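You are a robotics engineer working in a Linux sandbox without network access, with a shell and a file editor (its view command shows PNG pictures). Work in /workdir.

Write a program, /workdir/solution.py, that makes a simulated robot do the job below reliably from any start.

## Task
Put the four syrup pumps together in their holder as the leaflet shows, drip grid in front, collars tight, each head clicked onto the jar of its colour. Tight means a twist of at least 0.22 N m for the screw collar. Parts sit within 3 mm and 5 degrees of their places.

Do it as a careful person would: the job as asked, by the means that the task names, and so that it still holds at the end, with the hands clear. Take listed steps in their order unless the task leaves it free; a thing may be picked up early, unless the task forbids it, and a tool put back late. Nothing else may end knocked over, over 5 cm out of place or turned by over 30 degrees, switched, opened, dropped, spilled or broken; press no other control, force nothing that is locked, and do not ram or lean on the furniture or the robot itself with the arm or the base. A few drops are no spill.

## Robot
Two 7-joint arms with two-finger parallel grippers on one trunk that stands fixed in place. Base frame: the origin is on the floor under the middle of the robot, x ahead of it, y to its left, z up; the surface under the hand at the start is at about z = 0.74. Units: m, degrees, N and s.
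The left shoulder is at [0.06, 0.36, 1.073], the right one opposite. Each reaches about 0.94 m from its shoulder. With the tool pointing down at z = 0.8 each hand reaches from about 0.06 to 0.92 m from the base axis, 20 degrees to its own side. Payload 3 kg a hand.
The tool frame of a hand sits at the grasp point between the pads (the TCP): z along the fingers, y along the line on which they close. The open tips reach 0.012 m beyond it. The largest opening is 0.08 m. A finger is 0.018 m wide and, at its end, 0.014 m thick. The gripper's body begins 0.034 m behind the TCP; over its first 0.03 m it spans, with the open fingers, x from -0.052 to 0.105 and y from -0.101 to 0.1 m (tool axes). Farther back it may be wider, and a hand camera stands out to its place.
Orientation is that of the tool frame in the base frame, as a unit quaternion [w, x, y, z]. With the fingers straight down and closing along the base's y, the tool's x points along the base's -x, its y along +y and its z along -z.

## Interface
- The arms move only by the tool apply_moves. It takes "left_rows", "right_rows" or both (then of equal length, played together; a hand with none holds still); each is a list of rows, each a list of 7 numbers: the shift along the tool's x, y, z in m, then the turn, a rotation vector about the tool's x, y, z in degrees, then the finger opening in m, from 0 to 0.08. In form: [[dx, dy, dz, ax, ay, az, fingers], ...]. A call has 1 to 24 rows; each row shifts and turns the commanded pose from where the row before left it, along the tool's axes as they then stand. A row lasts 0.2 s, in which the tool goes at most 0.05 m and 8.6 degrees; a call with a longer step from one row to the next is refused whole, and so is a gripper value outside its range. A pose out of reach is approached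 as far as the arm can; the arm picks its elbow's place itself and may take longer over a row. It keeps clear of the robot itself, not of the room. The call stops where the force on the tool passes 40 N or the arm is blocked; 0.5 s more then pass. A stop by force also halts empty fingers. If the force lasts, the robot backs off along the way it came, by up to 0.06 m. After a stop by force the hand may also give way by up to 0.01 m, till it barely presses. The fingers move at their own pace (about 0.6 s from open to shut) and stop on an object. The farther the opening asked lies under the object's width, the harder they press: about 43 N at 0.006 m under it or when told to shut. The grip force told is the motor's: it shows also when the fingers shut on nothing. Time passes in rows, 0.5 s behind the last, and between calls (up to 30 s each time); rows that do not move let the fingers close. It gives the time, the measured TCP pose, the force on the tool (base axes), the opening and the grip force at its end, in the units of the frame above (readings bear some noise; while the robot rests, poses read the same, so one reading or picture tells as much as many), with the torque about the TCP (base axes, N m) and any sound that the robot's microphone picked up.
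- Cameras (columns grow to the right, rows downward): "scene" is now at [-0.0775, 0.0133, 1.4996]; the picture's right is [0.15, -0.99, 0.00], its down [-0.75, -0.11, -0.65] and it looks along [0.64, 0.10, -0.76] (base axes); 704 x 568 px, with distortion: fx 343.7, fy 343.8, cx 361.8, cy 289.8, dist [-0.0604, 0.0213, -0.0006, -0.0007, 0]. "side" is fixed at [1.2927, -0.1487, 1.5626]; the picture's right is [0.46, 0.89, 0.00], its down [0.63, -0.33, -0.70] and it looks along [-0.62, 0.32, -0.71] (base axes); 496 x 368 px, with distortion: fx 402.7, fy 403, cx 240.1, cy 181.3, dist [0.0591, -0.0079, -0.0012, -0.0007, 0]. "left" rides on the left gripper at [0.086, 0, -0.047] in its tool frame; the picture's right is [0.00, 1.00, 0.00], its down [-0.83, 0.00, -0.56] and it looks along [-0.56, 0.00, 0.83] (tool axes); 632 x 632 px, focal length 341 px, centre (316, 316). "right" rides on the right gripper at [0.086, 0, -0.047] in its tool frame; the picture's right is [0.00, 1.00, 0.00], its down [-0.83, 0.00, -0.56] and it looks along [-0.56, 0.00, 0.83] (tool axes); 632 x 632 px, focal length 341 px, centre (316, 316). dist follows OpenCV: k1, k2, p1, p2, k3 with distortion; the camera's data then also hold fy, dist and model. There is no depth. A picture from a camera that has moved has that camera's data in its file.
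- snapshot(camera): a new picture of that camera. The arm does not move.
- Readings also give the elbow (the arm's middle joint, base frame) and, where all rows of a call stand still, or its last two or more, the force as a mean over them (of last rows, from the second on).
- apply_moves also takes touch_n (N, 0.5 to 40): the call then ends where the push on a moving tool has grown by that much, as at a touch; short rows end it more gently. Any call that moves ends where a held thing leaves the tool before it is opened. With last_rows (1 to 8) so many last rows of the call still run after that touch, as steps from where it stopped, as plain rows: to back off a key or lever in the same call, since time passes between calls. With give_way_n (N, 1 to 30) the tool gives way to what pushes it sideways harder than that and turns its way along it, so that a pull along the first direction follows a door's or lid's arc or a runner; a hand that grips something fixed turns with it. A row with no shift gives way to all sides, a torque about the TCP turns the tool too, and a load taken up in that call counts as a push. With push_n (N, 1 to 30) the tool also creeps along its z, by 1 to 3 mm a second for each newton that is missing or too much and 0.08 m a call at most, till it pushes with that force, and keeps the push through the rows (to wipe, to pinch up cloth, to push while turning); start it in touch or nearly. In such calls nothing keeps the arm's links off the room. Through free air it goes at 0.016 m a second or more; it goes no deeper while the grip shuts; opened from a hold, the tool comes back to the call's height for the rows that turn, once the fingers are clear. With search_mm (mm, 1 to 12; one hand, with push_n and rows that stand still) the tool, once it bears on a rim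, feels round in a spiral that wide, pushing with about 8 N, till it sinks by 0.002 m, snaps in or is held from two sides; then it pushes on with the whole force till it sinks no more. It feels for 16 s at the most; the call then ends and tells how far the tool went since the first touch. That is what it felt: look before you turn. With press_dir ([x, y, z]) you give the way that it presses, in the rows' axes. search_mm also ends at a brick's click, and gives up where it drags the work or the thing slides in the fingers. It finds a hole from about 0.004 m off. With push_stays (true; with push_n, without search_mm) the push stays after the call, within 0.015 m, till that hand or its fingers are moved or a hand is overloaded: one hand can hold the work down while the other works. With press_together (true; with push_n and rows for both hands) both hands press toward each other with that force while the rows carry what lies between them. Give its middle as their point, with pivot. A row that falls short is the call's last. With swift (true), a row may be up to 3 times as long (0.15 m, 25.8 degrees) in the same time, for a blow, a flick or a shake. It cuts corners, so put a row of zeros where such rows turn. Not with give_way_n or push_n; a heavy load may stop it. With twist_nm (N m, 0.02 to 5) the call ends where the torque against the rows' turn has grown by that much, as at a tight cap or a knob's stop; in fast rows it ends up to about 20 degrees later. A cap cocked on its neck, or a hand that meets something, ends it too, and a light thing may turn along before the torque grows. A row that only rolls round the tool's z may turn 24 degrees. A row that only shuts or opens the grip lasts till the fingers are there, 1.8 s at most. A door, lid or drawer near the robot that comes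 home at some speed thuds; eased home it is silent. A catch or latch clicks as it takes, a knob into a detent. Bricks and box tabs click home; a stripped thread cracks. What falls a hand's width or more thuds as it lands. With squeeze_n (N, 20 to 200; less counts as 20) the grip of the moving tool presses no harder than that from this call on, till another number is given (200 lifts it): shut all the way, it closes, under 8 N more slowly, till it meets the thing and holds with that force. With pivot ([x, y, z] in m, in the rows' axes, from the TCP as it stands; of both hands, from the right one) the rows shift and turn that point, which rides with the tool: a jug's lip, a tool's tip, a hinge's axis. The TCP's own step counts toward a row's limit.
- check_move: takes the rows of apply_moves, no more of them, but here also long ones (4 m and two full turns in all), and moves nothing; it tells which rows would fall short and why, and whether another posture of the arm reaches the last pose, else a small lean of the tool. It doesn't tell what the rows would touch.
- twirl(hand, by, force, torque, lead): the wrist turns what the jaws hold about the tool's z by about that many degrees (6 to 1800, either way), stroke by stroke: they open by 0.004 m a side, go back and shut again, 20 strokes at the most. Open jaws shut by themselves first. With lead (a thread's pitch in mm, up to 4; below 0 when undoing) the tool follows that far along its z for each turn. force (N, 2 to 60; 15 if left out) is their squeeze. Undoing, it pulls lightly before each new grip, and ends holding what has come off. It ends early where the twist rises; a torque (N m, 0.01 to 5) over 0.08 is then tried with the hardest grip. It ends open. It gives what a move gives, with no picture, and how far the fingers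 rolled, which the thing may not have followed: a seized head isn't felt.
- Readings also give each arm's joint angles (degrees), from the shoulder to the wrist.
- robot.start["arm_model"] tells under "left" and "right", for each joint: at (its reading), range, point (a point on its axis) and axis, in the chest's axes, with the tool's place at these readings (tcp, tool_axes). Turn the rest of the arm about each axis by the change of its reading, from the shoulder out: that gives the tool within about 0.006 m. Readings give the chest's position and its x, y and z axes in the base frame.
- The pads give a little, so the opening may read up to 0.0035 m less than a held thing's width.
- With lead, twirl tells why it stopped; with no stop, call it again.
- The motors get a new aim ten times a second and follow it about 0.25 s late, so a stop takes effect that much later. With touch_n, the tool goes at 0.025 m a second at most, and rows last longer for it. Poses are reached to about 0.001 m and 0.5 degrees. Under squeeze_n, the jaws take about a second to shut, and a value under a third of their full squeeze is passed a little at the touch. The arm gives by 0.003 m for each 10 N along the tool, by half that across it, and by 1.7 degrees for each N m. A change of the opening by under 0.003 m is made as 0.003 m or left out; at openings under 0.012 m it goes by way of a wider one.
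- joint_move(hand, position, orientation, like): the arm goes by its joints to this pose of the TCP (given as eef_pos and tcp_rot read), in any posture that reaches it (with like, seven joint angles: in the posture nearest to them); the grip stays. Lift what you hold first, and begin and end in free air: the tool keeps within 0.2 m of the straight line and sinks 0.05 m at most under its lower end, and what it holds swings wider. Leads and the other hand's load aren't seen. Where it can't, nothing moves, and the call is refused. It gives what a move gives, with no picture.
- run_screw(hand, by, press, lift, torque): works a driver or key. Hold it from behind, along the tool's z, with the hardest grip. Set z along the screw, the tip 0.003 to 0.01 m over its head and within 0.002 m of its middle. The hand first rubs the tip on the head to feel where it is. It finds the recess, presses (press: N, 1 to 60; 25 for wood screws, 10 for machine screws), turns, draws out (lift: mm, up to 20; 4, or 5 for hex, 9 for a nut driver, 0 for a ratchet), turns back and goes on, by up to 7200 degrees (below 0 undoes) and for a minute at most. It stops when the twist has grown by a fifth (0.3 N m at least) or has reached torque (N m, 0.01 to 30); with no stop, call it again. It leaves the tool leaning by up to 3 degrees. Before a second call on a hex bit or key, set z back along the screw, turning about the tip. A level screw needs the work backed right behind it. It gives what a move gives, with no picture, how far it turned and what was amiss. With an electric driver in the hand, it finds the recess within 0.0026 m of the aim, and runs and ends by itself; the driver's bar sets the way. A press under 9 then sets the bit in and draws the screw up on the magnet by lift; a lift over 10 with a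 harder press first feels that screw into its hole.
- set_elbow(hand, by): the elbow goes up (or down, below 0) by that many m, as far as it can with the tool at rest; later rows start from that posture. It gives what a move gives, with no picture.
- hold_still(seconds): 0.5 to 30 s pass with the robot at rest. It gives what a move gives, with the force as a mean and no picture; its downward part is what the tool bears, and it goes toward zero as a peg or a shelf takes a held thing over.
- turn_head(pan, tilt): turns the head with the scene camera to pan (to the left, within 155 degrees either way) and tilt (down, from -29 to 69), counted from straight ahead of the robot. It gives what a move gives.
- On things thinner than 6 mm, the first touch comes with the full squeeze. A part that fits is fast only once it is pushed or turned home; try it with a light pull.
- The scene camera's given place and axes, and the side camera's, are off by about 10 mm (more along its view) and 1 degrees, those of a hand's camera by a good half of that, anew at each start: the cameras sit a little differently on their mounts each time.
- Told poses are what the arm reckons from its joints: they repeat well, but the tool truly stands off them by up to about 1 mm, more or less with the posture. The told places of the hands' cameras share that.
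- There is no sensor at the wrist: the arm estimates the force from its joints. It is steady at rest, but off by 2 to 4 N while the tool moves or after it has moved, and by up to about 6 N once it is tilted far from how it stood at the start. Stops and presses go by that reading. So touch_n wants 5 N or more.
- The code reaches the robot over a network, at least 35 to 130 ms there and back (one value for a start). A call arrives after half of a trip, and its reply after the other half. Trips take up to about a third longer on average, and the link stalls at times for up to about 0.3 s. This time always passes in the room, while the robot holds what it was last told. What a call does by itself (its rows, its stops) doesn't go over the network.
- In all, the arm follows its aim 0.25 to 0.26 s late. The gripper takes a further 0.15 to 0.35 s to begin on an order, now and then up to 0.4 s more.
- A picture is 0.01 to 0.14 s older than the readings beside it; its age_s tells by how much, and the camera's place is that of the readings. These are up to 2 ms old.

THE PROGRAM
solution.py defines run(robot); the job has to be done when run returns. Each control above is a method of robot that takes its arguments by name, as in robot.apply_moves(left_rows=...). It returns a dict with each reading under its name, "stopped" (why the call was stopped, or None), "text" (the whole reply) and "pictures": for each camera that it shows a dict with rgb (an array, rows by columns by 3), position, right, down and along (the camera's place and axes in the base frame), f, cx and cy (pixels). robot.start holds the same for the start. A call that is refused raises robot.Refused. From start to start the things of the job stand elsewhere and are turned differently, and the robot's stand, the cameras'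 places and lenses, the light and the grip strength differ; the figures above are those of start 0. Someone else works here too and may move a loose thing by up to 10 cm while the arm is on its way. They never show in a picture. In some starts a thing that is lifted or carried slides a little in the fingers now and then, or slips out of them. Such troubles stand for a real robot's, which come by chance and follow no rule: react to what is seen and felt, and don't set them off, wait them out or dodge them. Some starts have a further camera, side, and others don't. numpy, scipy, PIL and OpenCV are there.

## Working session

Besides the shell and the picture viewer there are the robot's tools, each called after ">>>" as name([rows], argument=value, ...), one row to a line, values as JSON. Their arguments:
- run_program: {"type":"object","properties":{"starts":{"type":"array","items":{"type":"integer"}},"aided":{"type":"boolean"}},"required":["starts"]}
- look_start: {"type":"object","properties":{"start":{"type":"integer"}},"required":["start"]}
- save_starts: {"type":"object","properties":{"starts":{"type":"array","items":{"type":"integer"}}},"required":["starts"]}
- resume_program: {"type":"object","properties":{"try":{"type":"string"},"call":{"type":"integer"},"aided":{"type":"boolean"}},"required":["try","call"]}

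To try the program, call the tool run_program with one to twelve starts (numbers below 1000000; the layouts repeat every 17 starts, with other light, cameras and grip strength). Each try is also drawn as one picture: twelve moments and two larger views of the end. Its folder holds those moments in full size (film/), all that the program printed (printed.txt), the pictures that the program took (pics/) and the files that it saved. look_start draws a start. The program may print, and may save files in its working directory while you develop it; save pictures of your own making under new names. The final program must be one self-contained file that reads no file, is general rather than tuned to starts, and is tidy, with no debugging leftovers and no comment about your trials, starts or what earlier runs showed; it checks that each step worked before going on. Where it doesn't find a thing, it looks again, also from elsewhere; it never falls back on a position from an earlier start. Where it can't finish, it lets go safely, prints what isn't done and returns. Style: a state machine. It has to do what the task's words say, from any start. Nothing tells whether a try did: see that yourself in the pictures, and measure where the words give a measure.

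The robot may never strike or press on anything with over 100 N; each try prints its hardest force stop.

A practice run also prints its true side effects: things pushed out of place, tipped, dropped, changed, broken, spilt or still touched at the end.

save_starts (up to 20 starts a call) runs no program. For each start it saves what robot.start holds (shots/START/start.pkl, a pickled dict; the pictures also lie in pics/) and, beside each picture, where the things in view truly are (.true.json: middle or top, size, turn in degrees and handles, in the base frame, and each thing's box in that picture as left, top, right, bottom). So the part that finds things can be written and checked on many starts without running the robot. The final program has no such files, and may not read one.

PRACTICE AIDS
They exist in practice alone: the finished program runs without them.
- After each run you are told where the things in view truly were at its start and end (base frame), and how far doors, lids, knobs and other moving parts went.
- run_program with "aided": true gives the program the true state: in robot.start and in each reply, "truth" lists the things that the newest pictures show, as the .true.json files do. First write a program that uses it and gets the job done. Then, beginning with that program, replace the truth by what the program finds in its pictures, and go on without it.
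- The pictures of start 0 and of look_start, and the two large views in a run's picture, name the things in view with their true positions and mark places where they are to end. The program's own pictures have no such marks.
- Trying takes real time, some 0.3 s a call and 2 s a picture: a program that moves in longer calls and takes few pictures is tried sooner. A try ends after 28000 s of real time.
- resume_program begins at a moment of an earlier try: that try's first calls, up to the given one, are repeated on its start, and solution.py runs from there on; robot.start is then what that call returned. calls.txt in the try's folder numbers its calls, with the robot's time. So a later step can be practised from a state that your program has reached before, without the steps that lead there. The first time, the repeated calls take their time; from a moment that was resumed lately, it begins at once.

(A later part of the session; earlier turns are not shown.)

```bash
cd /workdir; wc -l src/*.py; cat src/a_geometry.py
```

```text
  262 src/a_geometry.py
  189 src/b_vision.py
   61 src/c_calib.py
  212 src/d_search.py
  400 src/e_plan.py
  150 src/f_rig.py
  510 src/g_job.py
 1784 total
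"""Assembles four syrup pumps in their holder, in the order of the leaflet.

The hand cameras are calibrated on a survey of the table.  Every thing is found by fitting its
outline to the pictures.  A planner chooses hand, grasp and way from these poses, and a state
machine (class Job) fits one part after the other and checks each before it goes on.
Units are m, N and degrees.  A pose is a 4 x 4 matrix, in the base frame unless said otherwise.
"""
import bisect
import contextlib
import copy
import enum
import functools
import itertools
import math
from dataclasses import dataclass, replace

import cv2
import numpy as np
from scipy import ndimage
from scipy.optimize import least_squares
from scipy.spatial import ConvexHull, KDTree
from scipy.spatial.transform import Rotation

HANDS = ("left", "right")
FLAVOURS = ("red", "yellow", "green", "purple")  # the pockets from left to right, seen from the front
TABLE_Z = 0.74
X, Y, Z = np.eye(3)


# ---------------------------------------------------------------- poses

def make_pose(position=(0, 0, 0), rotation=np.eye(3)):
    pose = np.eye(4)
    pose[:3, :3], pose[:3, 3] = rotation, position
    return pose


def shift(x=0.0, y=0.0, z=0.0):
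    return make_pose((x, y, z))


def turn(axis, degrees):
    return make_pose(rotation=Rotation.from_rotvec(unit(axis) * math.radians(degrees)).as_matrix())


def twist(values):
    """The pose for a shift and a rotation vector in radians."""
    return make_pose(values[:3], Rotation.from_rotvec(values[3:]).as_matrix())


def inverse(pose):
    return make_pose(-pose[:3, 3] @ pose[:3, :3], pose[:3, :3].T)


def apply(pose, points):
    return np.asarray(points) @ pose[:3, :3].T + pose[:3, 3]


def unit(vectors):
    vectors = np.asarray(vectors, float)
    return vectors / np.maximum(np.linalg.norm(vectors, axis=-1, keepdims=True), 1e-12)


def distance(a, b):
    return float(np.linalg.norm(a[:3, 3] - b[:3, 3]))


def angle(a, b):
    cosine = (np.trace(a[:3, :3].T @ b[:3, :3]) - 1) / 2
    return math.degrees(math.acos(np.clip(cosine, -1, 1)))


def lean(pose):
    """How far the pose's z axis leans from straight up."""
    return math.degrees(math.acos(np.clip(pose[2, 2], -1, 1)))


def heading(vector):
    return math.degrees(math.atan2(vector[1], vector[0]))


def blend(a, b, shares):
    """Poses on the straight way from a to b."""
    shares = np.asarray(shares, float)[:, None]
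    rotation = Rotation.from_matrix(a[:3, :3].T @ b[:3, :3]).as_rotvec()
    poses = np.tile(np.eye(4), (len(shares), 1, 1))
    poses[:, :3, :3] = a[:3, :3] @ Rotation.from_rotvec(shares * rotation).as_matrix()
    poses[:, :3, 3] = a[:3, 3] + shares * (b[:3, 3] - a[:3, 3])
    return poses


def downward(position, yaw=0.0, pitch=0.0):
    """A tool pose with the fingers down.  At yaw 0 the camera is on the robot's side and a
    positive pitch points the fingers ahead."""
    return make_pose(position) @ turn(Z, yaw) @ turn(Y, 180 - pitch)


# ---------------------------------------------------------------- shapes

class Solid:
    """A convex piece.  Only pieces with a colour are looked for in pictures."""

    def __init__(self, corners, colour=None):
        self.corners, self.colour = np.array(corners, float), colour
        self.low, self.high = self.corners.min(0), self.corners.max(0)
        self.marking = self.high[2] - self.low[2] < 0.0005  # it stands for a patch on another piece
        size = np.linalg.norm(self.high - self.low)
        hull = ConvexHull(self.corners)
        self.planes = np.unique(hull.equations.round(6), axis=0)
        self.edges = self._sample_edges(hull, np.clip(size / 50, 0.002, 0.008))
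        self.cloud = self._sample_faces(hull, np.clip(size / 50, 0.004, 0.010))

    @staticmethod
    def _sample_edges(hull, spacing):
        """Rows of point, direction and the normals of the two faces that meet there."""
        rows, normals = [], hull.equations[:, :3]
        for face, neighbours in enumerate(hull.neighbors):
            for corner, other in enumerate(neighbours):
                if other > face and normals[face] @ normals[other] < 0.9999:
                    a, b = hull.points[np.delete(hull.simplices[face], corner)]
                    count = max(1, round(np.linalg.norm(b - a) / spacing))
                    rows += [(a + (b - a) * (k + 0.5) / count, unit(b - a), normals[face], normals[other])
                             for k in range(count)]
        return np.array(rows)

    @staticmethod
    def _sample_faces(hull, spacing):
        points = [hull.points]
        for triangle in hull.points[hull.simplices]:
            count = math.ceil(np.linalg.norm(triangle - np.roll(triangle, 1, 0), axis=1).max() / spacing * 1.5)
            i, j = np.triu_indices(count + 1)
            points.append(np.c_[i, j - i, count - j] / count @ triangle)
        points = np.vstack(points)
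        first = np.unique(np.round(points / spacing), axis=0, return_index=True)[1]
        return points[np.union1d(first, np.arange(len(hull.points)))]

    def depth(self, points):
        """About how far the points lie inside; below 0 outside."""
        return -(points @ self.planes[:, :3].T + self.planes[:, 3]).max(1)

    def entry(self, eye, points):
        """Where the rays from the eye (0) through the points (1) enter; infinite if they miss."""
        rate = (points - eye) @ self.planes[:, :3].T
        cross = -(self.planes[:, :3] @ eye + self.planes[:, 3]) / np.where(abs(rate) < 1e-12, 1e-12, rate)
        enter = np.where(rate < 0, cross, 0).max(1)
        return np.where(enter < np.where(rate >= 0, cross, np.inf).min(1), enter, np.inf)


def box(xs, ys, zs, colour=None):
    return Solid(list(itertools.product(xs, ys, zs)), colour)


def lathe(profile, colour=None):
    """A round piece about z, from pairs of height and radius."""
    angles = np.radians(np.arange(0, 360, 15))
    return Solid([(r * 1.004 * math.cos(a), r * 1.004 * math.sin(a), z) for z, r in profile for a in angles], colour)


class Shape:
    """A union of solids, with probe points that tell it from its surroundings."""

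    def __init__(self, *solids):
        self.solids = solids
        self.corners = np.vstack([solid.corners for solid in solids])
        self.cloud = np.vstack([solid.cloud for solid in solids])
        self.middle = (self.corners.min(0) + self.corners.max(0)) / 2
        self.radius = np.linalg.norm(self.corners - self.middle, axis=1).max()

    def depth(self, points):
        return np.max([solid.depth(points) for solid in self.solids], axis=0)


# The holder's origin is on the table under the middle of the pockets; its x points to the front.
POCKETS = dict(zip(FLAVOURS, (-0.135, -0.045, 0.045, 0.135)))
FLOOR, BLOCK_TOP, TRAY_MIDDLE = 0.004, 0.032, 0.071
JAR_HALF, JAR_TOP = 0.028, 0.104
GRID_TOP, COLLAR_TOP, HEAD_TOP, STEM_TOP = 0.020, 0.019, 0.028, 0.061


def holder_shape():
    half = 0.029
    ribs = [-0.18, *(y + side * half for y in POCKETS.values() for side in (-1, 1)), 0.18]
    return Shape(
        box((-0.037, 0.101), (-0.18, 0.18), (0, FLOOR)),
        box((-0.037, -half), (-0.18, 0.18), (0, BLOCK_TOP)), box((half, 0.043), (-0.18, 0.18), (0, BLOCK_TOP)),
        *(box((-half, half), ribs[k:k + 2], (0, BLOCK_TOP)) for k in range(0, len(ribs), 2)),
        box((0.097, 0.101), (-0.18, 0.18), (0, 0.012)),
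        *(box((0.043, 0.097), (side * 0.166, side * 0.18), (0, 0.012)) for side in (-1, 1)),
        *(box((-0.01, 0.01), (side * 0.18, side * 0.2), (0, 0.007)) for side in (-1, 1)),
        *(box((0.0295, 0.042), (y - half, y + half), (BLOCK_TOP, BLOCK_TOP + 0.0003), colour)
          for colour, y in POCKETS.items()))


def jar_shape(colour):
    a, b = JAR_HALF, JAR_HALF - 0.0028
    rings = [(b, b, 0), (a, b, 0.0028), (b, a, 0.0028), (a, b, 0.085), (b, a, 0.085), (b, b, 0.088)]
    corners = [(i * x, j * y, z) for x, y, z in rings for i in (-1, 1) for j in (-1, 1)]
    return Shape(Solid(corners, colour), lathe([(0.088, 0.0155), (JAR_TOP, 0.0155)], colour))


def head_shape(colour):
    return Shape(lathe([(0, 0.016), (0.025, 0.016), (HEAD_TOP, 0.013)], colour),
                 box((0.014, 0.0595), (-0.0042, 0.0042), (0.0165, 0.0245), colour),
                 box((0.052, 0.0595), (-0.004, 0.004), (0.010, 0.017), colour))


# Origins: a pump body's in the middle of its chamber, with z toward the stem; the leaflet's in
# the middle of its lower edge; all others' in the middle of their foot.
SHAPES = {
    "holder": holder_shape(),
    "stand": Shape(box((-0.065, 0.065), (-0.065, 0.065), (0, 0.098), "blue")),
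    "leaflet": Shape(Solid([(x, y, z) for y in (-0.21, 0.21) for x, z in ((0, 0.003), (-0.15, 0.263), (-0.153, 0.26))],
                           "white"),
                     Solid([(x, y, z) for y in (-0.205, 0.205) for x, z in ((-0.004, 0), (-0.15, 0.25), (-0.16, 0))])),
    "grid": Shape(Solid([(i * x, j * y, z) for i in (-1, 1) for j in (-1, 1) for x, y, z in
                         ((0.025, 0.165, 0), (0.025, 0.165, 0.018), (0.023, 0.163, GRID_TOP))], "black")),
    "collar": Shape(lathe([(0, 0.022), (0.0175, 0.022)], "black"), lathe([(0.0175, 0.022), (COLLAR_TOP, 0.0205)], "metal"),
                    lathe([(COLLAR_TOP, 0.0094), (COLLAR_TOP + 0.0001, 0.0094)], "black")),
    "body": Shape(lathe([(-0.027, 0.004), (-0.015, 0.011), (0.015, 0.011)], "white"),
                  lathe([(-0.0765, 0.003), (-0.074, 0.004), (-0.027, 0.004)], "white"),
                  lathe([(0.015, 0.016), (0.018, 0.016)], "white"), lathe([(0.018, 0.009), (0.033, 0.009)], "white"),
                  lathe([(0.033, 0.0057), (STEM_TOP, 0.0057)], "metal")),
    "open pads": Shape(*(box((-0.0095, 0.0083), (side * 0.0403, side * 0.0496), (-0.0041, 0.0112), "black")
                         for side in (-1, 1))),
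    **{f"{colour} jar": jar_shape(colour) for colour in FLAVOURS},
    **{f"{colour} head": head_shape(colour) for colour in FLAVOURS},
}


@dataclass(eq=False)
class Thing:
    name: str
    pose: np.ndarray = None  # None while its place is not known

    @property
    def shape(self):
        return SHAPES[self.name]

    @property
    def kind(self):
        return self.name.split()[-1]

    @property
    def middle(self):
        return apply(self.pose, self.shape.middle)


# Boxes in the tool frame, as their lowest and highest corners.
HAND_BOXES = [((-0.023, -0.102, -0.100), (0.023, 0.102, -0.034)),  # palm
              ((-0.027, -0.102, -0.100), (0.027, 0.102, -0.060)),
              ((-0.053, -0.019, -0.100), (-0.023, 0.019, -0.045)),  # plug
              ((0.070, -0.017, -0.095), (0.109, 0.017, -0.044)),  # camera
              ((0.023, -0.017, -0.104), (0.080, 0.017, -0.070)),  # camera bracket
              ((-0.046, -0.046, -0.210), (0.046, 0.046, -0.100)),  # last link
              ((-0.030, -0.095, -0.155), (0.030, 0.095, -0.100))]


def finger_boxes(opening):
    steps = ((0.009, 0.015, 0.004, 0.012), (0.009, 0.018, -0.008, 0.004), (0.0105, 0.022, -0.022, -0.008),
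             (0.0105, 0.0265, -0.036, -0.022))  # half width, thickness, top, bottom
    return [((-half, near, top), (half, near + thick, bottom))
            for half, thick, top, bottom in steps for near in (opening / 2, -opening / 2 - thick)]
```

```bash
cd /workdir; cat src/b_vision.py src/c_calib.py
```

```text
# ---------------------------------------------------------------- pictures

HUES = {"red": (358, 14, 0.42), "yellow": (46, 13, 0.68), "green": (132, 28, 0.33), "purple": (268, 26, 0.33),
        "blue": (219, 17, 0.5)}  # middle and half width of the hue, least saturation
LABELS = ("unseen", "other", "wood", "black", "white", *HUES)


def ramp(values, middle, width):
    return np.clip((values - middle) / width + 0.5, 0, 1)


def likeness(hsv, colour):
    """How well pixels agree with a colour, from 0 to 1."""
    hue, saturation, value = np.moveaxis(hsv, -1, 0)
    if colour in HUES:
        middle, width, least = HUES[colour]
        return (ramp(-abs((hue - middle + 180) % 360 - 180), -width, 8) * ramp(saturation, least, 0.14)
                * ramp(value, 0.1, 0.06))
    if colour == "wood":
        return ramp(-abs(hue - 30), -14, 6) * ramp(-abs(saturation - 0.47), -0.22, 0.08) * ramp(value, 0.13, 0.06)
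    neutral = ramp(-saturation * value / (value + 0.08), -0.24, 0.12)
    return neutral * {"black": ramp(-value, -0.27, 0.14), "white": ramp(value, 0.33, 0.16), "metal": 1.0}[colour]


class View:
    """One picture of a hand camera."""

    def __init__(self, picture, hand, tool, opening, mounts):
        self.rgb = cv2.GaussianBlur(picture["rgb"], (0, 0), 0.6)
        self.hand, self.tool, self.opening, self.mounts = hand, tool, opening, mounts
        axes = np.array([picture["right"], picture["down"], picture["along"]]).T
        self.told = make_pose(picture["position"], Rotation.from_matrix(axes).as_matrix())
        self.focal, self.centre = picture["f"], np.array([picture["cx"], picture["cy"]]) - 0.5
        self.update()

    def update(self):
        """Takes up the calibration and masks out the hand itself."""
        self.pose = self.told @ self.mounts.get(self.hand, np.eye(4))
        border = 5 if self.hand in self.mounts else 35
        self.free = np.ones(self.rgb.shape[:2], np.uint8)
        for low, high in finger_boxes(self.opening) + HAND_BOXES[:1]:
            self.paint(self.free, apply(self.tool, list(itertools.product(*zip(low, high)))), 0)
        self.free = cv2.erode(self.free, np.ones((2 * border + 1, 2 * border + 1), np.uint8))

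    def project(self, points):
        local = (points - self.pose[:3, 3]) @ self.pose[:3, :3]
        depth = np.maximum(local[..., 2], 1e-3)
        return local[..., :2] / depth[..., None] * self.focal + self.centre, depth

    def paint(self, image, points, value):
        pixels, depth = self.project(points)
        if (depth > 0.01).sum() > 2:
            cv2.fillConvexPoly(image, cv2.convexHull(pixels[depth > 0.01].round().astype(np.int32)), value)

    def read(self, image, points):
        """The image's values where the points appear; 0 outside the picture."""
        pixels, depth = self.project(points)
        column, row = np.moveaxis(np.rint(pixels).astype(np.int32), -1, 0)
        inside = (depth > 0.02) & (column >= 0) & (column < image.shape[1]) & (row >= 0) & (row < image.shape[0])
        return image[row * inside, column * inside] * inside

    def flatten(self, image, corner, size):
        """The image's values on a level grid of cells that begins at the corner."""
        lens = np.array([[self.focal, 0, self.centre[0]], [0, self.focal, self.centre[1]], [0, 0, 1]])
        mapping = lens @ self.pose[:3, :3].T @ np.c_[CELL * Y, CELL * X, corner - self.pose[:3, 3]]
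        ahead = mapping[2, 0] * np.arange(size[1]) + mapping[2, 1] * np.arange(size[0])[:, None] + mapping[2, 2] > 0.02
        return cv2.warpPerspective(image, mapping, size[::-1], flags=cv2.INTER_NEAREST | cv2.WARP_INVERSE_MAP) * ahead

    def labels(self, known):
        """Each pixel's place in LABELS.  White on the leaflet or a jar tells nothing, and on the
        holder only what is lighter than its grey counts as white."""
        hsv = cv2.cvtColor(self.rgb.astype(np.float32) / 255, cv2.COLOR_RGB2HSV)
        scores = [np.full(hsv.shape[:2], 0.45, np.float32)] + [likeness(hsv, colour) for colour in LABELS[2:]]
        labels = (np.argmax(scores, axis=0) + 1).astype(np.uint8) * self.free
        white = labels == LABELS.index("white")
        for thing in known:
            if thing.kind in ("leaflet", "jar", "holder"):
                covered = np.zeros_like(labels)
                self.paint(covered, apply(thing.pose, thing.shape.cloud), 1)
                covered = white & (covered > 0)
                if thing.kind != "holder":
                    labels[covered] = LABELS.index("unseen")
                elif covered.any():
                    grey = np.median(hsv[covered, 2])
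                    labels[covered & (hsv[..., 2] < 1.15 * grey)] = LABELS.index("other" if grey < 0.65 else "unseen")
        return labels


# ---------------------------------------------------------------- outlines

def outline(view, thing, pose, others):
    """The points of a thing's outline that the view should show: place, direction and colour."""
    eye = apply(inverse(pose), view.pose[:3, 3])
    edges, colours = [np.zeros((0, 4, 3))], []
    for solid in thing.shape.solids:
        if solid.colour:
            facing = np.einsum("nkj,nj->nk", solid.edges[:, 2:], eye - solid.edges[:, 0]) > 0
            edge = solid.edges[facing[:, 0] != facing[:, 1]]
            edge = edge[view.read(view.free, apply(pose, edge[:, 0])) > 0]
            beside = edge[:, 0] + 0.001 * unit(edge[:, 2] + edge[:, 3])
            for other in thing.shape.solids:
                if other is not solid and other.colour and len(edge):
                    clear = other.entry(eye, beside) > (1 if solid.marking else 1000)
                    edge, beside = edge[clear], beside[clear]
            edges.append(edge)
            colours += [solid.colour] * len(edge)
    edge, colours = np.vstack(edges), np.array(colours)
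    points = apply(pose, edge[:, 0])
    outward = unit(np.cross(edge[:, 1], edge[:, 0] - eye))
    outward *= np.sign(np.sum(outward * (edge[:, 2] + edge[:, 3]), axis=1))[:, None]
    shown = ~hidden(view, points, others)
    return points[shown], outward[shown] @ pose[:3, :3].T, colours[shown]


def hidden(view, points, things):
    """Which points lie behind one of the things."""
    behind, eye = np.zeros(len(points), bool), view.pose[:3, 3]
    rays = unit(points - eye)
    for thing in things:
        near = np.linalg.norm(np.cross(rays, thing.middle - eye), axis=1) < thing.shape.radius
        if near.any():
            local = inverse(thing.pose)
            start, ends = apply(local, eye), apply(local, points[near])
            reach = 1 - 0.004 / np.linalg.norm(ends - start, axis=1)
            behind[near] |= np.any([solid.entry(start, ends) < reach for solid in thing.shape.solids], axis=0)
    return behind


def find_edges(view, points, outward, colours, span):
    """Looks across the outline for the edge of its colour, up to span away.  Gives how far out it
    lies, in m, how clear it is, from 0 to 1, and the size of a pixel there."""
    pixels, depth = view.project(points)
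    across = unit((outward @ view.pose[:3, :3])[:, :2])
    pixel = 0.001 / np.maximum(np.sum((view.project(points + 0.001 * outward)[0] - pixels) * across, axis=1), 0.05)
    reach = np.clip(span / pixel, 2.5, 45)
    steps = np.arange(-math.ceil(reach.max()) - 3, math.ceil(reach.max()) + 4)
    where = (pixels[:, None] + steps[:, None] * across[:, None]).astype(np.float32)
    rgb = cv2.remap(view.rgb, where, None, cv2.INTER_LINEAR, borderMode=cv2.BORDER_REPLICATE).astype(np.float32) / 255
    free = cv2.remap(view.free, where, None, cv2.INTER_NEAREST)
    hsv = cv2.cvtColor(rgb, cv2.COLOR_RGB2HSV)
    like = np.zeros(free.shape)
    for colour in set(colours):
        like[colours == colour] = likeness(hsv[colours == colour], colour)
    slope = np.linalg.norm(rgb[:, 2:] - rgb[:, :-2], axis=2)
    before, here, after = slope[:, 1:-3], slope[:, 2:-2], slope[:, 3:-1]
    inside = np.maximum(like[:, :-6], like[:, 1:-5])
    outside = np.minimum(like[:, 5:-1], like[:, 6:])
    clarity = here / (here + 0.04) * inside * (1 - 0.5 * outside) * free[:, 3:-3] * (here >= np.maximum(before, after))
    far = abs(steps[3:-3]) / reach[:, None]
    best = np.arange(len(points)), (clarity * (1 - 0.3 * far ** 2) * (far <= 1)).argmax(1)
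    between = 0.5 * (after - before)[best] / np.maximum((2 * here - before - after)[best], 1e-4)
    return (steps[3:-3][best[1]] + between.clip(-0.5, 0.5)) * pixel, (clarity * (far <= 1))[best], pixel


@dataclass
class Fit:
    pose: np.ndarray
    quality: float  # the share of the outline in view that is really there
    count: int  # the points of the outline in view


def fit_outline(thing, pose, views, others, freedom, spans=(0.008, 0.005, 0.003, 0.002), frame=None):
    """Moves a pose till the thing's outline lies on the edges in the views.  freedom says how
    far it may go along and about the axes of frame (the base's, at the thing), in m and degrees."""
    frame = make_pose(apply(pose, thing.shape.middle)) if frame is None else frame
    scale = np.r_[freedom[:3], np.radians(freedom[3:])]
    start, change = inverse(frame) @ pose, np.zeros(6)
    for span in spans:
        pose = frame @ twist(change * scale) @ start
        rows = []
        for view in views:
            points, outward, colours = outline(view, thing, pose, others)
            if len(points):
                lever = np.cross(points - apply(frame, change[:3] * scale[:3]), outward)
                rates = np.c_[outward @ frame[:3, :3], lever @ frame[:3, :3]] * scale
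                rows.append(np.c_[rates, np.transpose(find_edges(view, points, outward, colours, span))])
        if not rows:
            return Fit(pose, 0.0, 0)
        rates, (offset, clarity, pixel) = np.vstack(rows)[:, :6], np.vstack(rows)[:, 6:].T
        noise, step = np.hypot(0.0004, 0.7 * pixel), np.zeros(6)
        for width in (span / 2, span / 4, span / 8, 0, 0):
            miss = offset - rates @ step
            weight = 0.1 * clarity / noise ** 2 / (1 + (miss / np.maximum(noise, width)) ** 2)
            step = np.linalg.solve((rates.T * weight) @ rates + np.eye(6), (rates.T * weight) @ offset - change)
        change += step
    found = (abs(offset - rates @ step) < 1.8 * noise) * ramp(clarity, 0.25, 0.3)
    return Fit(frame @ twist(change * scale) @ start, float(found.mean()), len(found))


# ---------------------------------------------------------------- calibration

def match_features(views):
    """Rows of two views' numbers and of the rays, in their cameras' axes, to a feature in both."""
    sift, features, rows = cv2.SIFT_create(2000, contrastThreshold=0.015), [], [np.zeros((0, 8))]
    for number, view in enumerate(views):
        keys, marks = sift.detectAndCompute(cv2.cvtColor(view.rgb, cv2.COLOR_RGB2GRAY), view.free)
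        if len(keys) > 10:
            rays = np.c_[(np.array([key.pt for key in keys]) - 0.25 - view.centre) / view.focal, np.ones(len(keys))]
            features.append((number, rays, np.sqrt(marks / np.maximum(marks.sum(1, keepdims=True), 1))))
    for (i, rays_i, marks_i), (j, rays_j, marks_j) in itertools.combinations(features, 2):
        gaps = 1 - marks_i @ marks_j.T
        partner, (best, second) = gaps.argmin(1), np.partition(gaps, 1, axis=1)[:, :2].T
        good = (gaps.argmin(0)[partner] == np.arange(len(partner))) & (best < 0.64 * second)
        rows.append(np.c_[np.tile((i, j), (good.sum(), 1)), rays_i[good], rays_j[partner[good]]])
    return np.vstack(rows)


def sight_pads(views):
    """Where a camera has its hand's grasp point, in its own axes, from the open finger pads."""
    view = copy.copy(views[0])
    view.rgb = np.median([other.rgb for other in views], axis=0).astype(np.uint8)
    view.free = np.ones_like(view.free)
    fit = fit_outline(Thing("open pads"), view.tool, [view], [], (0.005,) * 3 + (0,) * 3, (0.004, 0.002, 0.001, 0.001))
    return apply(inverse(view.pose), fit.pose[:3, 3]) if fit.quality > 0.6 else None


def calibrate(views, mounts):
    """Finds how the hand cameras sit on their mounts: rays to the same feature must meet, and the
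    finger pads must appear where they are.  Gives the rays' typical miss in pixels."""
    told, sides = np.array([view.told for view in views]), [HANDS.index(view.hand) for view in views]
    own = {hand: [view for view in views if view.hand == hand] for hand in HANDS}

    def misses(values, pairs):
        poses = told @ np.array([twist(values[:6]), twist(values[6:])])[sides]
        first, second = poses[pairs[:, 0].astype(int)], poses[pairs[:, 1].astype(int)]
        a = np.einsum("nij,nj->ni", first[:, :3, :3], pairs[:, 2:5])
        b = np.einsum("nij,nj->ni", second[:, :3, :3], pairs[:, 5:])
        base, normal = second[:, :3, 3] - first[:, :3, 3], np.cross(a, b)
        size = np.maximum(np.linalg.norm(normal, axis=1), 1e-9)
        depths = np.array([np.sum(np.cross(base, ray) * normal, axis=1) / size ** 2 for ray in (a, b)])
        return np.sum(base * normal, axis=1) / size / np.maximum(np.hypot(*depths), 1e-3) * views[0].focal, depths

    def residuals(values, pairs, pads, width):
        miss = misses(values, pairs)[0] / width
        off = [apply(own[hand][0].told @ twist(mount), pads[hand]) - own[hand][0].tool[:3, 3]
               for hand, mount in zip(HANDS, values.reshape(2, 6)) if pads.get(hand) is not None]
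        return np.r_[np.sign(miss) * np.sqrt(np.log1p(miss ** 2)), values / 0.01, np.ravel(off) / 5e-5]

    pairs, values, pads = match_features(views), np.zeros(12), {}
    miss, depths = misses(values, pairs)
    pairs = pairs[(abs(miss) < 25) & (depths.min(0) > 0.1) & (depths.max(0) < 1.2)]
    for width in (5.0, 1.5, 0.7):
        values = least_squares(residuals, values, x_scale=0.01, args=(pairs, pads, width)).x
        mounts.update(zip(HANDS, (twist(values[:6]), twist(values[6:]))))
        for view in views:
            view.update()
        pads = {hand: sight_pads(own[hand]) for hand in HANDS} if width < 2 else {}
    return float(np.median(abs(misses(values, pairs)[0]))) if len(pairs) > 100 else math.inf
```

```bash
cd /workdir; cat src/d_search.py
```

```text
# ---------------------------------------------------------------- finding things

CELL = 0.004
FIXTURES = ("holder", "leaflet", "stand")
LEAST_QUALITY = {"holder": 0.35, "leaflet": 0.35, "stand": 0.4, "grid": 0.45, "jar": 0.36, "body": 0.52, "collar": 0.52,
                 "head": 0.45}
LYING = make_pose((0, 0, 0.0133)) @ turn(Y, 83)  # a pump body rests on its tube's tip and its flange
ANCHORS = {"holder": (0.036, POCKETS["red"], BLOCK_TOP), "leaflet": (-0.003, 0, 0.008), "stand": (0, 0, 0.09),
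           "grid": (0, 0, 0.01), "jar": (0, 0, 0.074), "body": (0, 0, 0), "collar": (0, 0, 0.01),
           "head": (0, 0, 0.014)}  # a point of each kind that is sure to show its colour


def probes(thing):
    """Points of a thing, by colour, that should show that colour, and points round it that should not."""
    if thing.kind == "holder":
        return {colour: (np.array([(0.036, y + dy, BLOCK_TOP) for dy in np.arange(-0.026, 0.027, 0.0065)]),
                         np.array([(0.036 + dx, y + dy, BLOCK_TOP) for dx, dy in
                                   ((0, -0.035), (0, 0.035), (0.012, -0.02), (0.012, 0), (0.012, 0.02))]))
                for colour, y in POCKETS.items()}
    if thing.kind == "leaflet":
        def rim(inset):
            along = [(y, inset) for y in np.arange(-0.2, 0.21, 0.02)]
            along += [(side * (0.21 - inset), up) for side in (-1, 1) for up in np.arange(0.01, 0.16, 0.015)]
            return np.array([(-0.5 * up if up > 0 else -up, y, max(0.003 + 0.866 * up, 0.002)) for y, up in along])
        return {"white": (rim(0.006), rim(-0.01))}
    solids = [solid for solid in thing.shape.solids if solid.colour in LABELS]
    chance = np.random.default_rng(0)
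    skin = np.vstack([chance.choice(part, 300) for solid in solids for part in (solid.cloud, solid.corners)])
    points = skin + chance.uniform(-0.012, 0.012, skin.shape)
    depth = thing.shape.depth(points)
    inside, outside = points[depth > 0.0015], points[(depth < -0.005) & (depth > -0.012)]
    return {solids[0].colour: tuple(chance.permutation(part)[:110] for part in (inside, outside))}


def rests(kind, tumbled):
    """The ways in which a kind of thing may lie on the table, at every heading."""
    ways = [np.eye(4)]
    if tumbled:
        ways = ways + {"jar": [shift(z=JAR_HALF) @ turn(Y, 90)], "grid": [shift(z=0.025) @ turn(Y, 90)],
                       "collar": [shift(z=0.022) @ turn(Y, 90)],
                       "head": [shift(z=HEAD_TOP) @ turn(X, 180), *(shift(z=0.016) @ turn(X, a) for a in (90, -90))]
                       }.get(kind, [])
    step = {"holder": 2, "grid": 3, "leaflet": 3, "stand": 5}.get(kind, 10)
    return [turn(Z, yaw) @ way for way in ways for yaw in range(0, 360, step)
            if yaw < {"collar": 1, "jar": 90, "stand": 90, "grid": 180}.get(kind, 360) or lean(way) > 1]


def attitudes(kind):
    """Every way in which a kind of thing may be turned."""
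    step = 8 if kind == "body" else 22
    rolls = {"jar": range(0, 90, step), "head": range(0, 360, step), "grid": range(0, 180, step)}.get(kind, [0])
    return [turn(Z, yaw) @ turn(Y, tilt) @ turn(Z, roll) for tilt in range(0, 181, step) for roll in rolls
            for yaw in np.arange(0, 360, step / max(math.sin(math.radians(tilt)), 0.01))]


class Volume:
    """Cells of the space over the table, with the number of views that see each colour there."""

    def __init__(self, views, low, high, known):
        self.corner = np.array([*low, TABLE_Z + CELL / 2])
        self.size = tuple(np.ceil((np.array([*high, TABLE_Z + 0.18]) - self.corner) / CELL).astype(int))
        counts = np.zeros((len(LABELS), *self.size), np.uint8)
        for view in views:
            labels = view.labels(known)
            for level in range(self.size[2]):
                seen = view.flatten(labels, self.corner + level * CELL * Z, self.size[:2])
                counts[..., level] += seen == np.arange(len(LABELS))[:, None, None]
        self.counts = dict(zip(LABELS, counts))
        self.seen = len(views) - self.counts["unseen"]
        self.filled, self.taken = np.zeros((2, *self.size), bool)  # by known things; by them or off the table
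        for thing in known:
            self.take(thing)

    def take(self, thing):
        """Marks the cells that a thing fills."""
        corners = (apply(thing.pose, thing.shape.corners) - self.corner) / CELL
        low, high = (np.clip(end, 0, self.size).astype(int) for end in (corners.min(0) - 1, corners.max(0) + 2))
        cells = np.indices(high - low).reshape(3, -1).T + low
        inside = thing.shape.depth(apply(inverse(thing.pose), self.corner + CELL * cells)) > -0.002
        self.filled[tuple(cells[inside].T)] = self.taken[tuple(cells[inside].T)] = True

    def table_outline(self):
        """The edge of the largest stretch of wood, as a polygon."""
        wood = ndimage.binary_opening(self.counts["wood"][..., 0] > 0.6 * self.seen[..., 0], iterations=4)
        stretches = ndimage.label(wood)[0]
        cells = np.argwhere(stretches == np.bincount(stretches[wood], minlength=1).argmax())
        return cv2.convexHull((self.corner[:2] + CELL * cells).astype(np.float32))

    def keep_within(self, polygon):
        inside = np.zeros(self.size[:2], np.uint8)
        cv2.fillConvexPoly(inside, np.rint((polygon - self.corner[:2]) / CELL).astype(np.int32)[..., ::-1].copy(), 1)
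        self.taken[~ndimage.binary_erosion(inside, iterations=6, border_value=1)] = True

    def share(self, colour, labelled):
        """Wood behind a cell proves it empty; anything else may only have stood in the way."""
        own, wood = self.counts[colour].astype(np.float32), self.counts["wood"]
        rest = self.seen - own - wood - np.float32(0.8 * labelled) * self.counts["white"]
        return (255 * own / (own + np.float32(1.5) * wood + 0.5 * rest + 0.4) * ~self.taken).astype(np.uint8)

    def anchors(self, thing, share, height):
        """The cells that show a thing's colour best; with no height given, those that stand out
        most from their surroundings and are near something to lie on."""
        strength = ndimage.uniform_filter(share, 2 if thing.kind in ("holder", "leaflet") else 3).astype(np.float32)
        if height is None:
            around, room = (ndimage.uniform_filter(grid.astype(np.float32), (25, 25, 1)) for grid in (share, ~self.taken))
            ground = np.maximum.accumulate(self.filled * np.arange(self.size[2], dtype=np.int8), axis=2)
            above = CELL * (np.arange(self.size[2], dtype=np.int8) - ndimage.maximum_filter(ground, (9, 9, 1)))
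            strength -= around / (room + 0.01) + 900 * np.maximum(above.astype(np.float32) - 0.03, 0)
            strength *= strength > 0.85 * ndimage.maximum_filter(strength, 5)
        else:
            strength *= np.arange(self.size[2]) == int(height / CELL)
        cells = np.argwhere(strength > 50)
        return cells[np.argsort(strength[tuple(cells.T)])[-(4000 if height is None else 8000):]]

    def search(self, thing, ways, resting, most):
        """The different poses at which the cells agree best with a thing."""
        marks = probes(thing)
        shares = {colour: self.share(colour, thing.kind == "jar") for colour in marks}
        colour, anchor = next(iter(marks)), np.array(ANCHORS[thing.kind])
        turns = np.array(ways)[:, :3, :3].transpose(0, 2, 1)
        groups = [(key, sign, np.rint((points - anchor) @ turns / CELL).astype(int))
                  for key in marks for sign, points in zip((1, -1), marks[key])]
        border = np.max([abs(offsets).max((0, 1)) for _, _, offsets in groups], axis=0)
        padded = {key: np.pad(share, np.c_[border, border]) for key, share in shares.items()}
        strides, found = np.array(padded[colour].strides), []
        heights = np.array([round(apply(way, anchor)[2], 4) * resting for way in ways])
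        for height in set(heights):
            cells = self.anchors(thing, shares[colour], height if resting else None)
            index, numbers = (cells + border) @ strides, np.flatnonzero(heights == height)
            scores = np.array([sum(sign * padded[key].ravel()[index[:, None] + offsets[number] @ strides].mean(1)
                                   for key, sign, offsets in groups) for number in numbers]) / (255 * len(marks))
            for cell, score, number in zip(cells, scores.max(0), numbers[scores.argmax(0)]):
                place, rotation = self.corner + CELL * cell, ways[number][:3, :3]
                place[2] = TABLE_Z + height if resting else place[2]
                found.append((score, make_pose(place - rotation @ anchor, rotation)))
        best, places = [], np.zeros((0, 3))
        for score, pose in sorted(found, key=lambda entry: -entry[0]):
            if score < 0.12 or len(best) == most:
                break
            if (np.linalg.norm(places - pose[:3, 3], axis=1) > (0.025 if thing.kind in ("body", "collar") else 0.012)).all():
                best.append(pose)
                places = np.vstack([places, pose[:3, 3]])
        return best


def freedom(thing, pose):
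    """How a fit may move a thing: only over the table where it stands on it, else in every way."""
    if thing.kind != "body" and lean(pose) < 3 and abs(pose[2, 3] - TABLE_Z) < 0.002:
        return 0.01, 0.01, 0, 0, 0, 10 * (thing.kind != "collar")
    return 0.01, 0.01, 0.01, 10, 10, 10


def look_alikes(thing):
    """Changes of a thing's pose that leave much of its outline where it is."""
    if thing.kind == "body":
        return ([shift(z=along) @ turn(X, flip) for along in np.arange(-0.03, 0.031, 0.01) for flip in (0, 180)]
                + [shift(z=end) @ turn(axis, 5) @ shift(z=-end) for end in (-0.07, 0.05) for axis in (X, Y, -X, -Y)])
    return [turn(Z, yaw) for yaw in {"head": range(0, 360, 12), "jar": range(0, 90, 15)}.get(thing.kind, [0])]


def refine(thing, pose, views, known):
    """The best fit at a rough pose or at a pose that looks like it."""
    spans, free = (0.008, 0.005, 0.003, 0.002), freedom(thing, pose)
    wide = (0.02, 0.012) if thing.kind in ("leaflet", "grid", "jar") else ()
    best = fit_outline(thing, pose, views, known, free, wide + spans)
    for _ in range(4):
        if not (0.3 < best.quality < 0.75 or thing.kind == "head"):
            break
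        tries = [fit_outline(thing, best.pose @ change, views, known, free, spans[1:2]) for change in look_alikes(thing)]
        fit = fit_outline(thing, max(tries, key=quality_of).pose, views, known, free, spans[1:])
        best, gain = max(best, fit, key=quality_of), fit.quality - best.quality
        if gain < 0.02:
            break
    return best


def quality_of(fit):
    return fit.quality


def overlap(a, b):
    """How deep two things would lie in each other."""
    if np.linalg.norm(a.middle - b.middle) > a.shape.radius + b.shape.radius:
        return -math.inf
    return max(two.shape.depth(apply(inverse(two.pose) @ one.pose, np.vstack([one.shape.cloud, one.shape.middle]))).max()
               for one, two in ((a, b), (b, a)))


def find(volume, name, wanted, views, known):
    """The poses of up to so many things of a name.  It looks for them upright, then tumbled,
    then lying anyhow, and trusts each of these less than the one before."""
    thing, fits, found = Thing(name), [], []
    searches = [(rests(thing.kind, False), True)] * (thing.kind != "body")
    if thing.kind not in FIXTURES:
        searches += [(rests(thing.kind, True), True)] * (thing.kind != "body") + [(attitudes(thing.kind), False)]

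    def apart(pose, others):
        return len(others) < wanted and all(overlap(Thing(name, pose), Thing(name, other.pose)) < 0.003 for other in others)

    for doubt, (ways, resting) in enumerate(searches):
        for pose in volume.search(thing, ways, resting, 6 * wanted):
            if apart(pose, [fit for fit in found if fit.quality > 0.75]):
                fit = refine(thing, pose, views, known)
                fits.append(replace(fit, quality=fit.quality - 0.05 * doubt))
                found = []
                for fit in sorted(fits, key=quality_of, reverse=True):
                    found += [fit] * apart(fit.pose, found)
        if len(found) == wanted and found[-1].quality > LEAST_QUALITY[thing.kind] + 0.12:
            break
    return [fit for fit in found if fit.quality > LEAST_QUALITY[thing.kind]]
```

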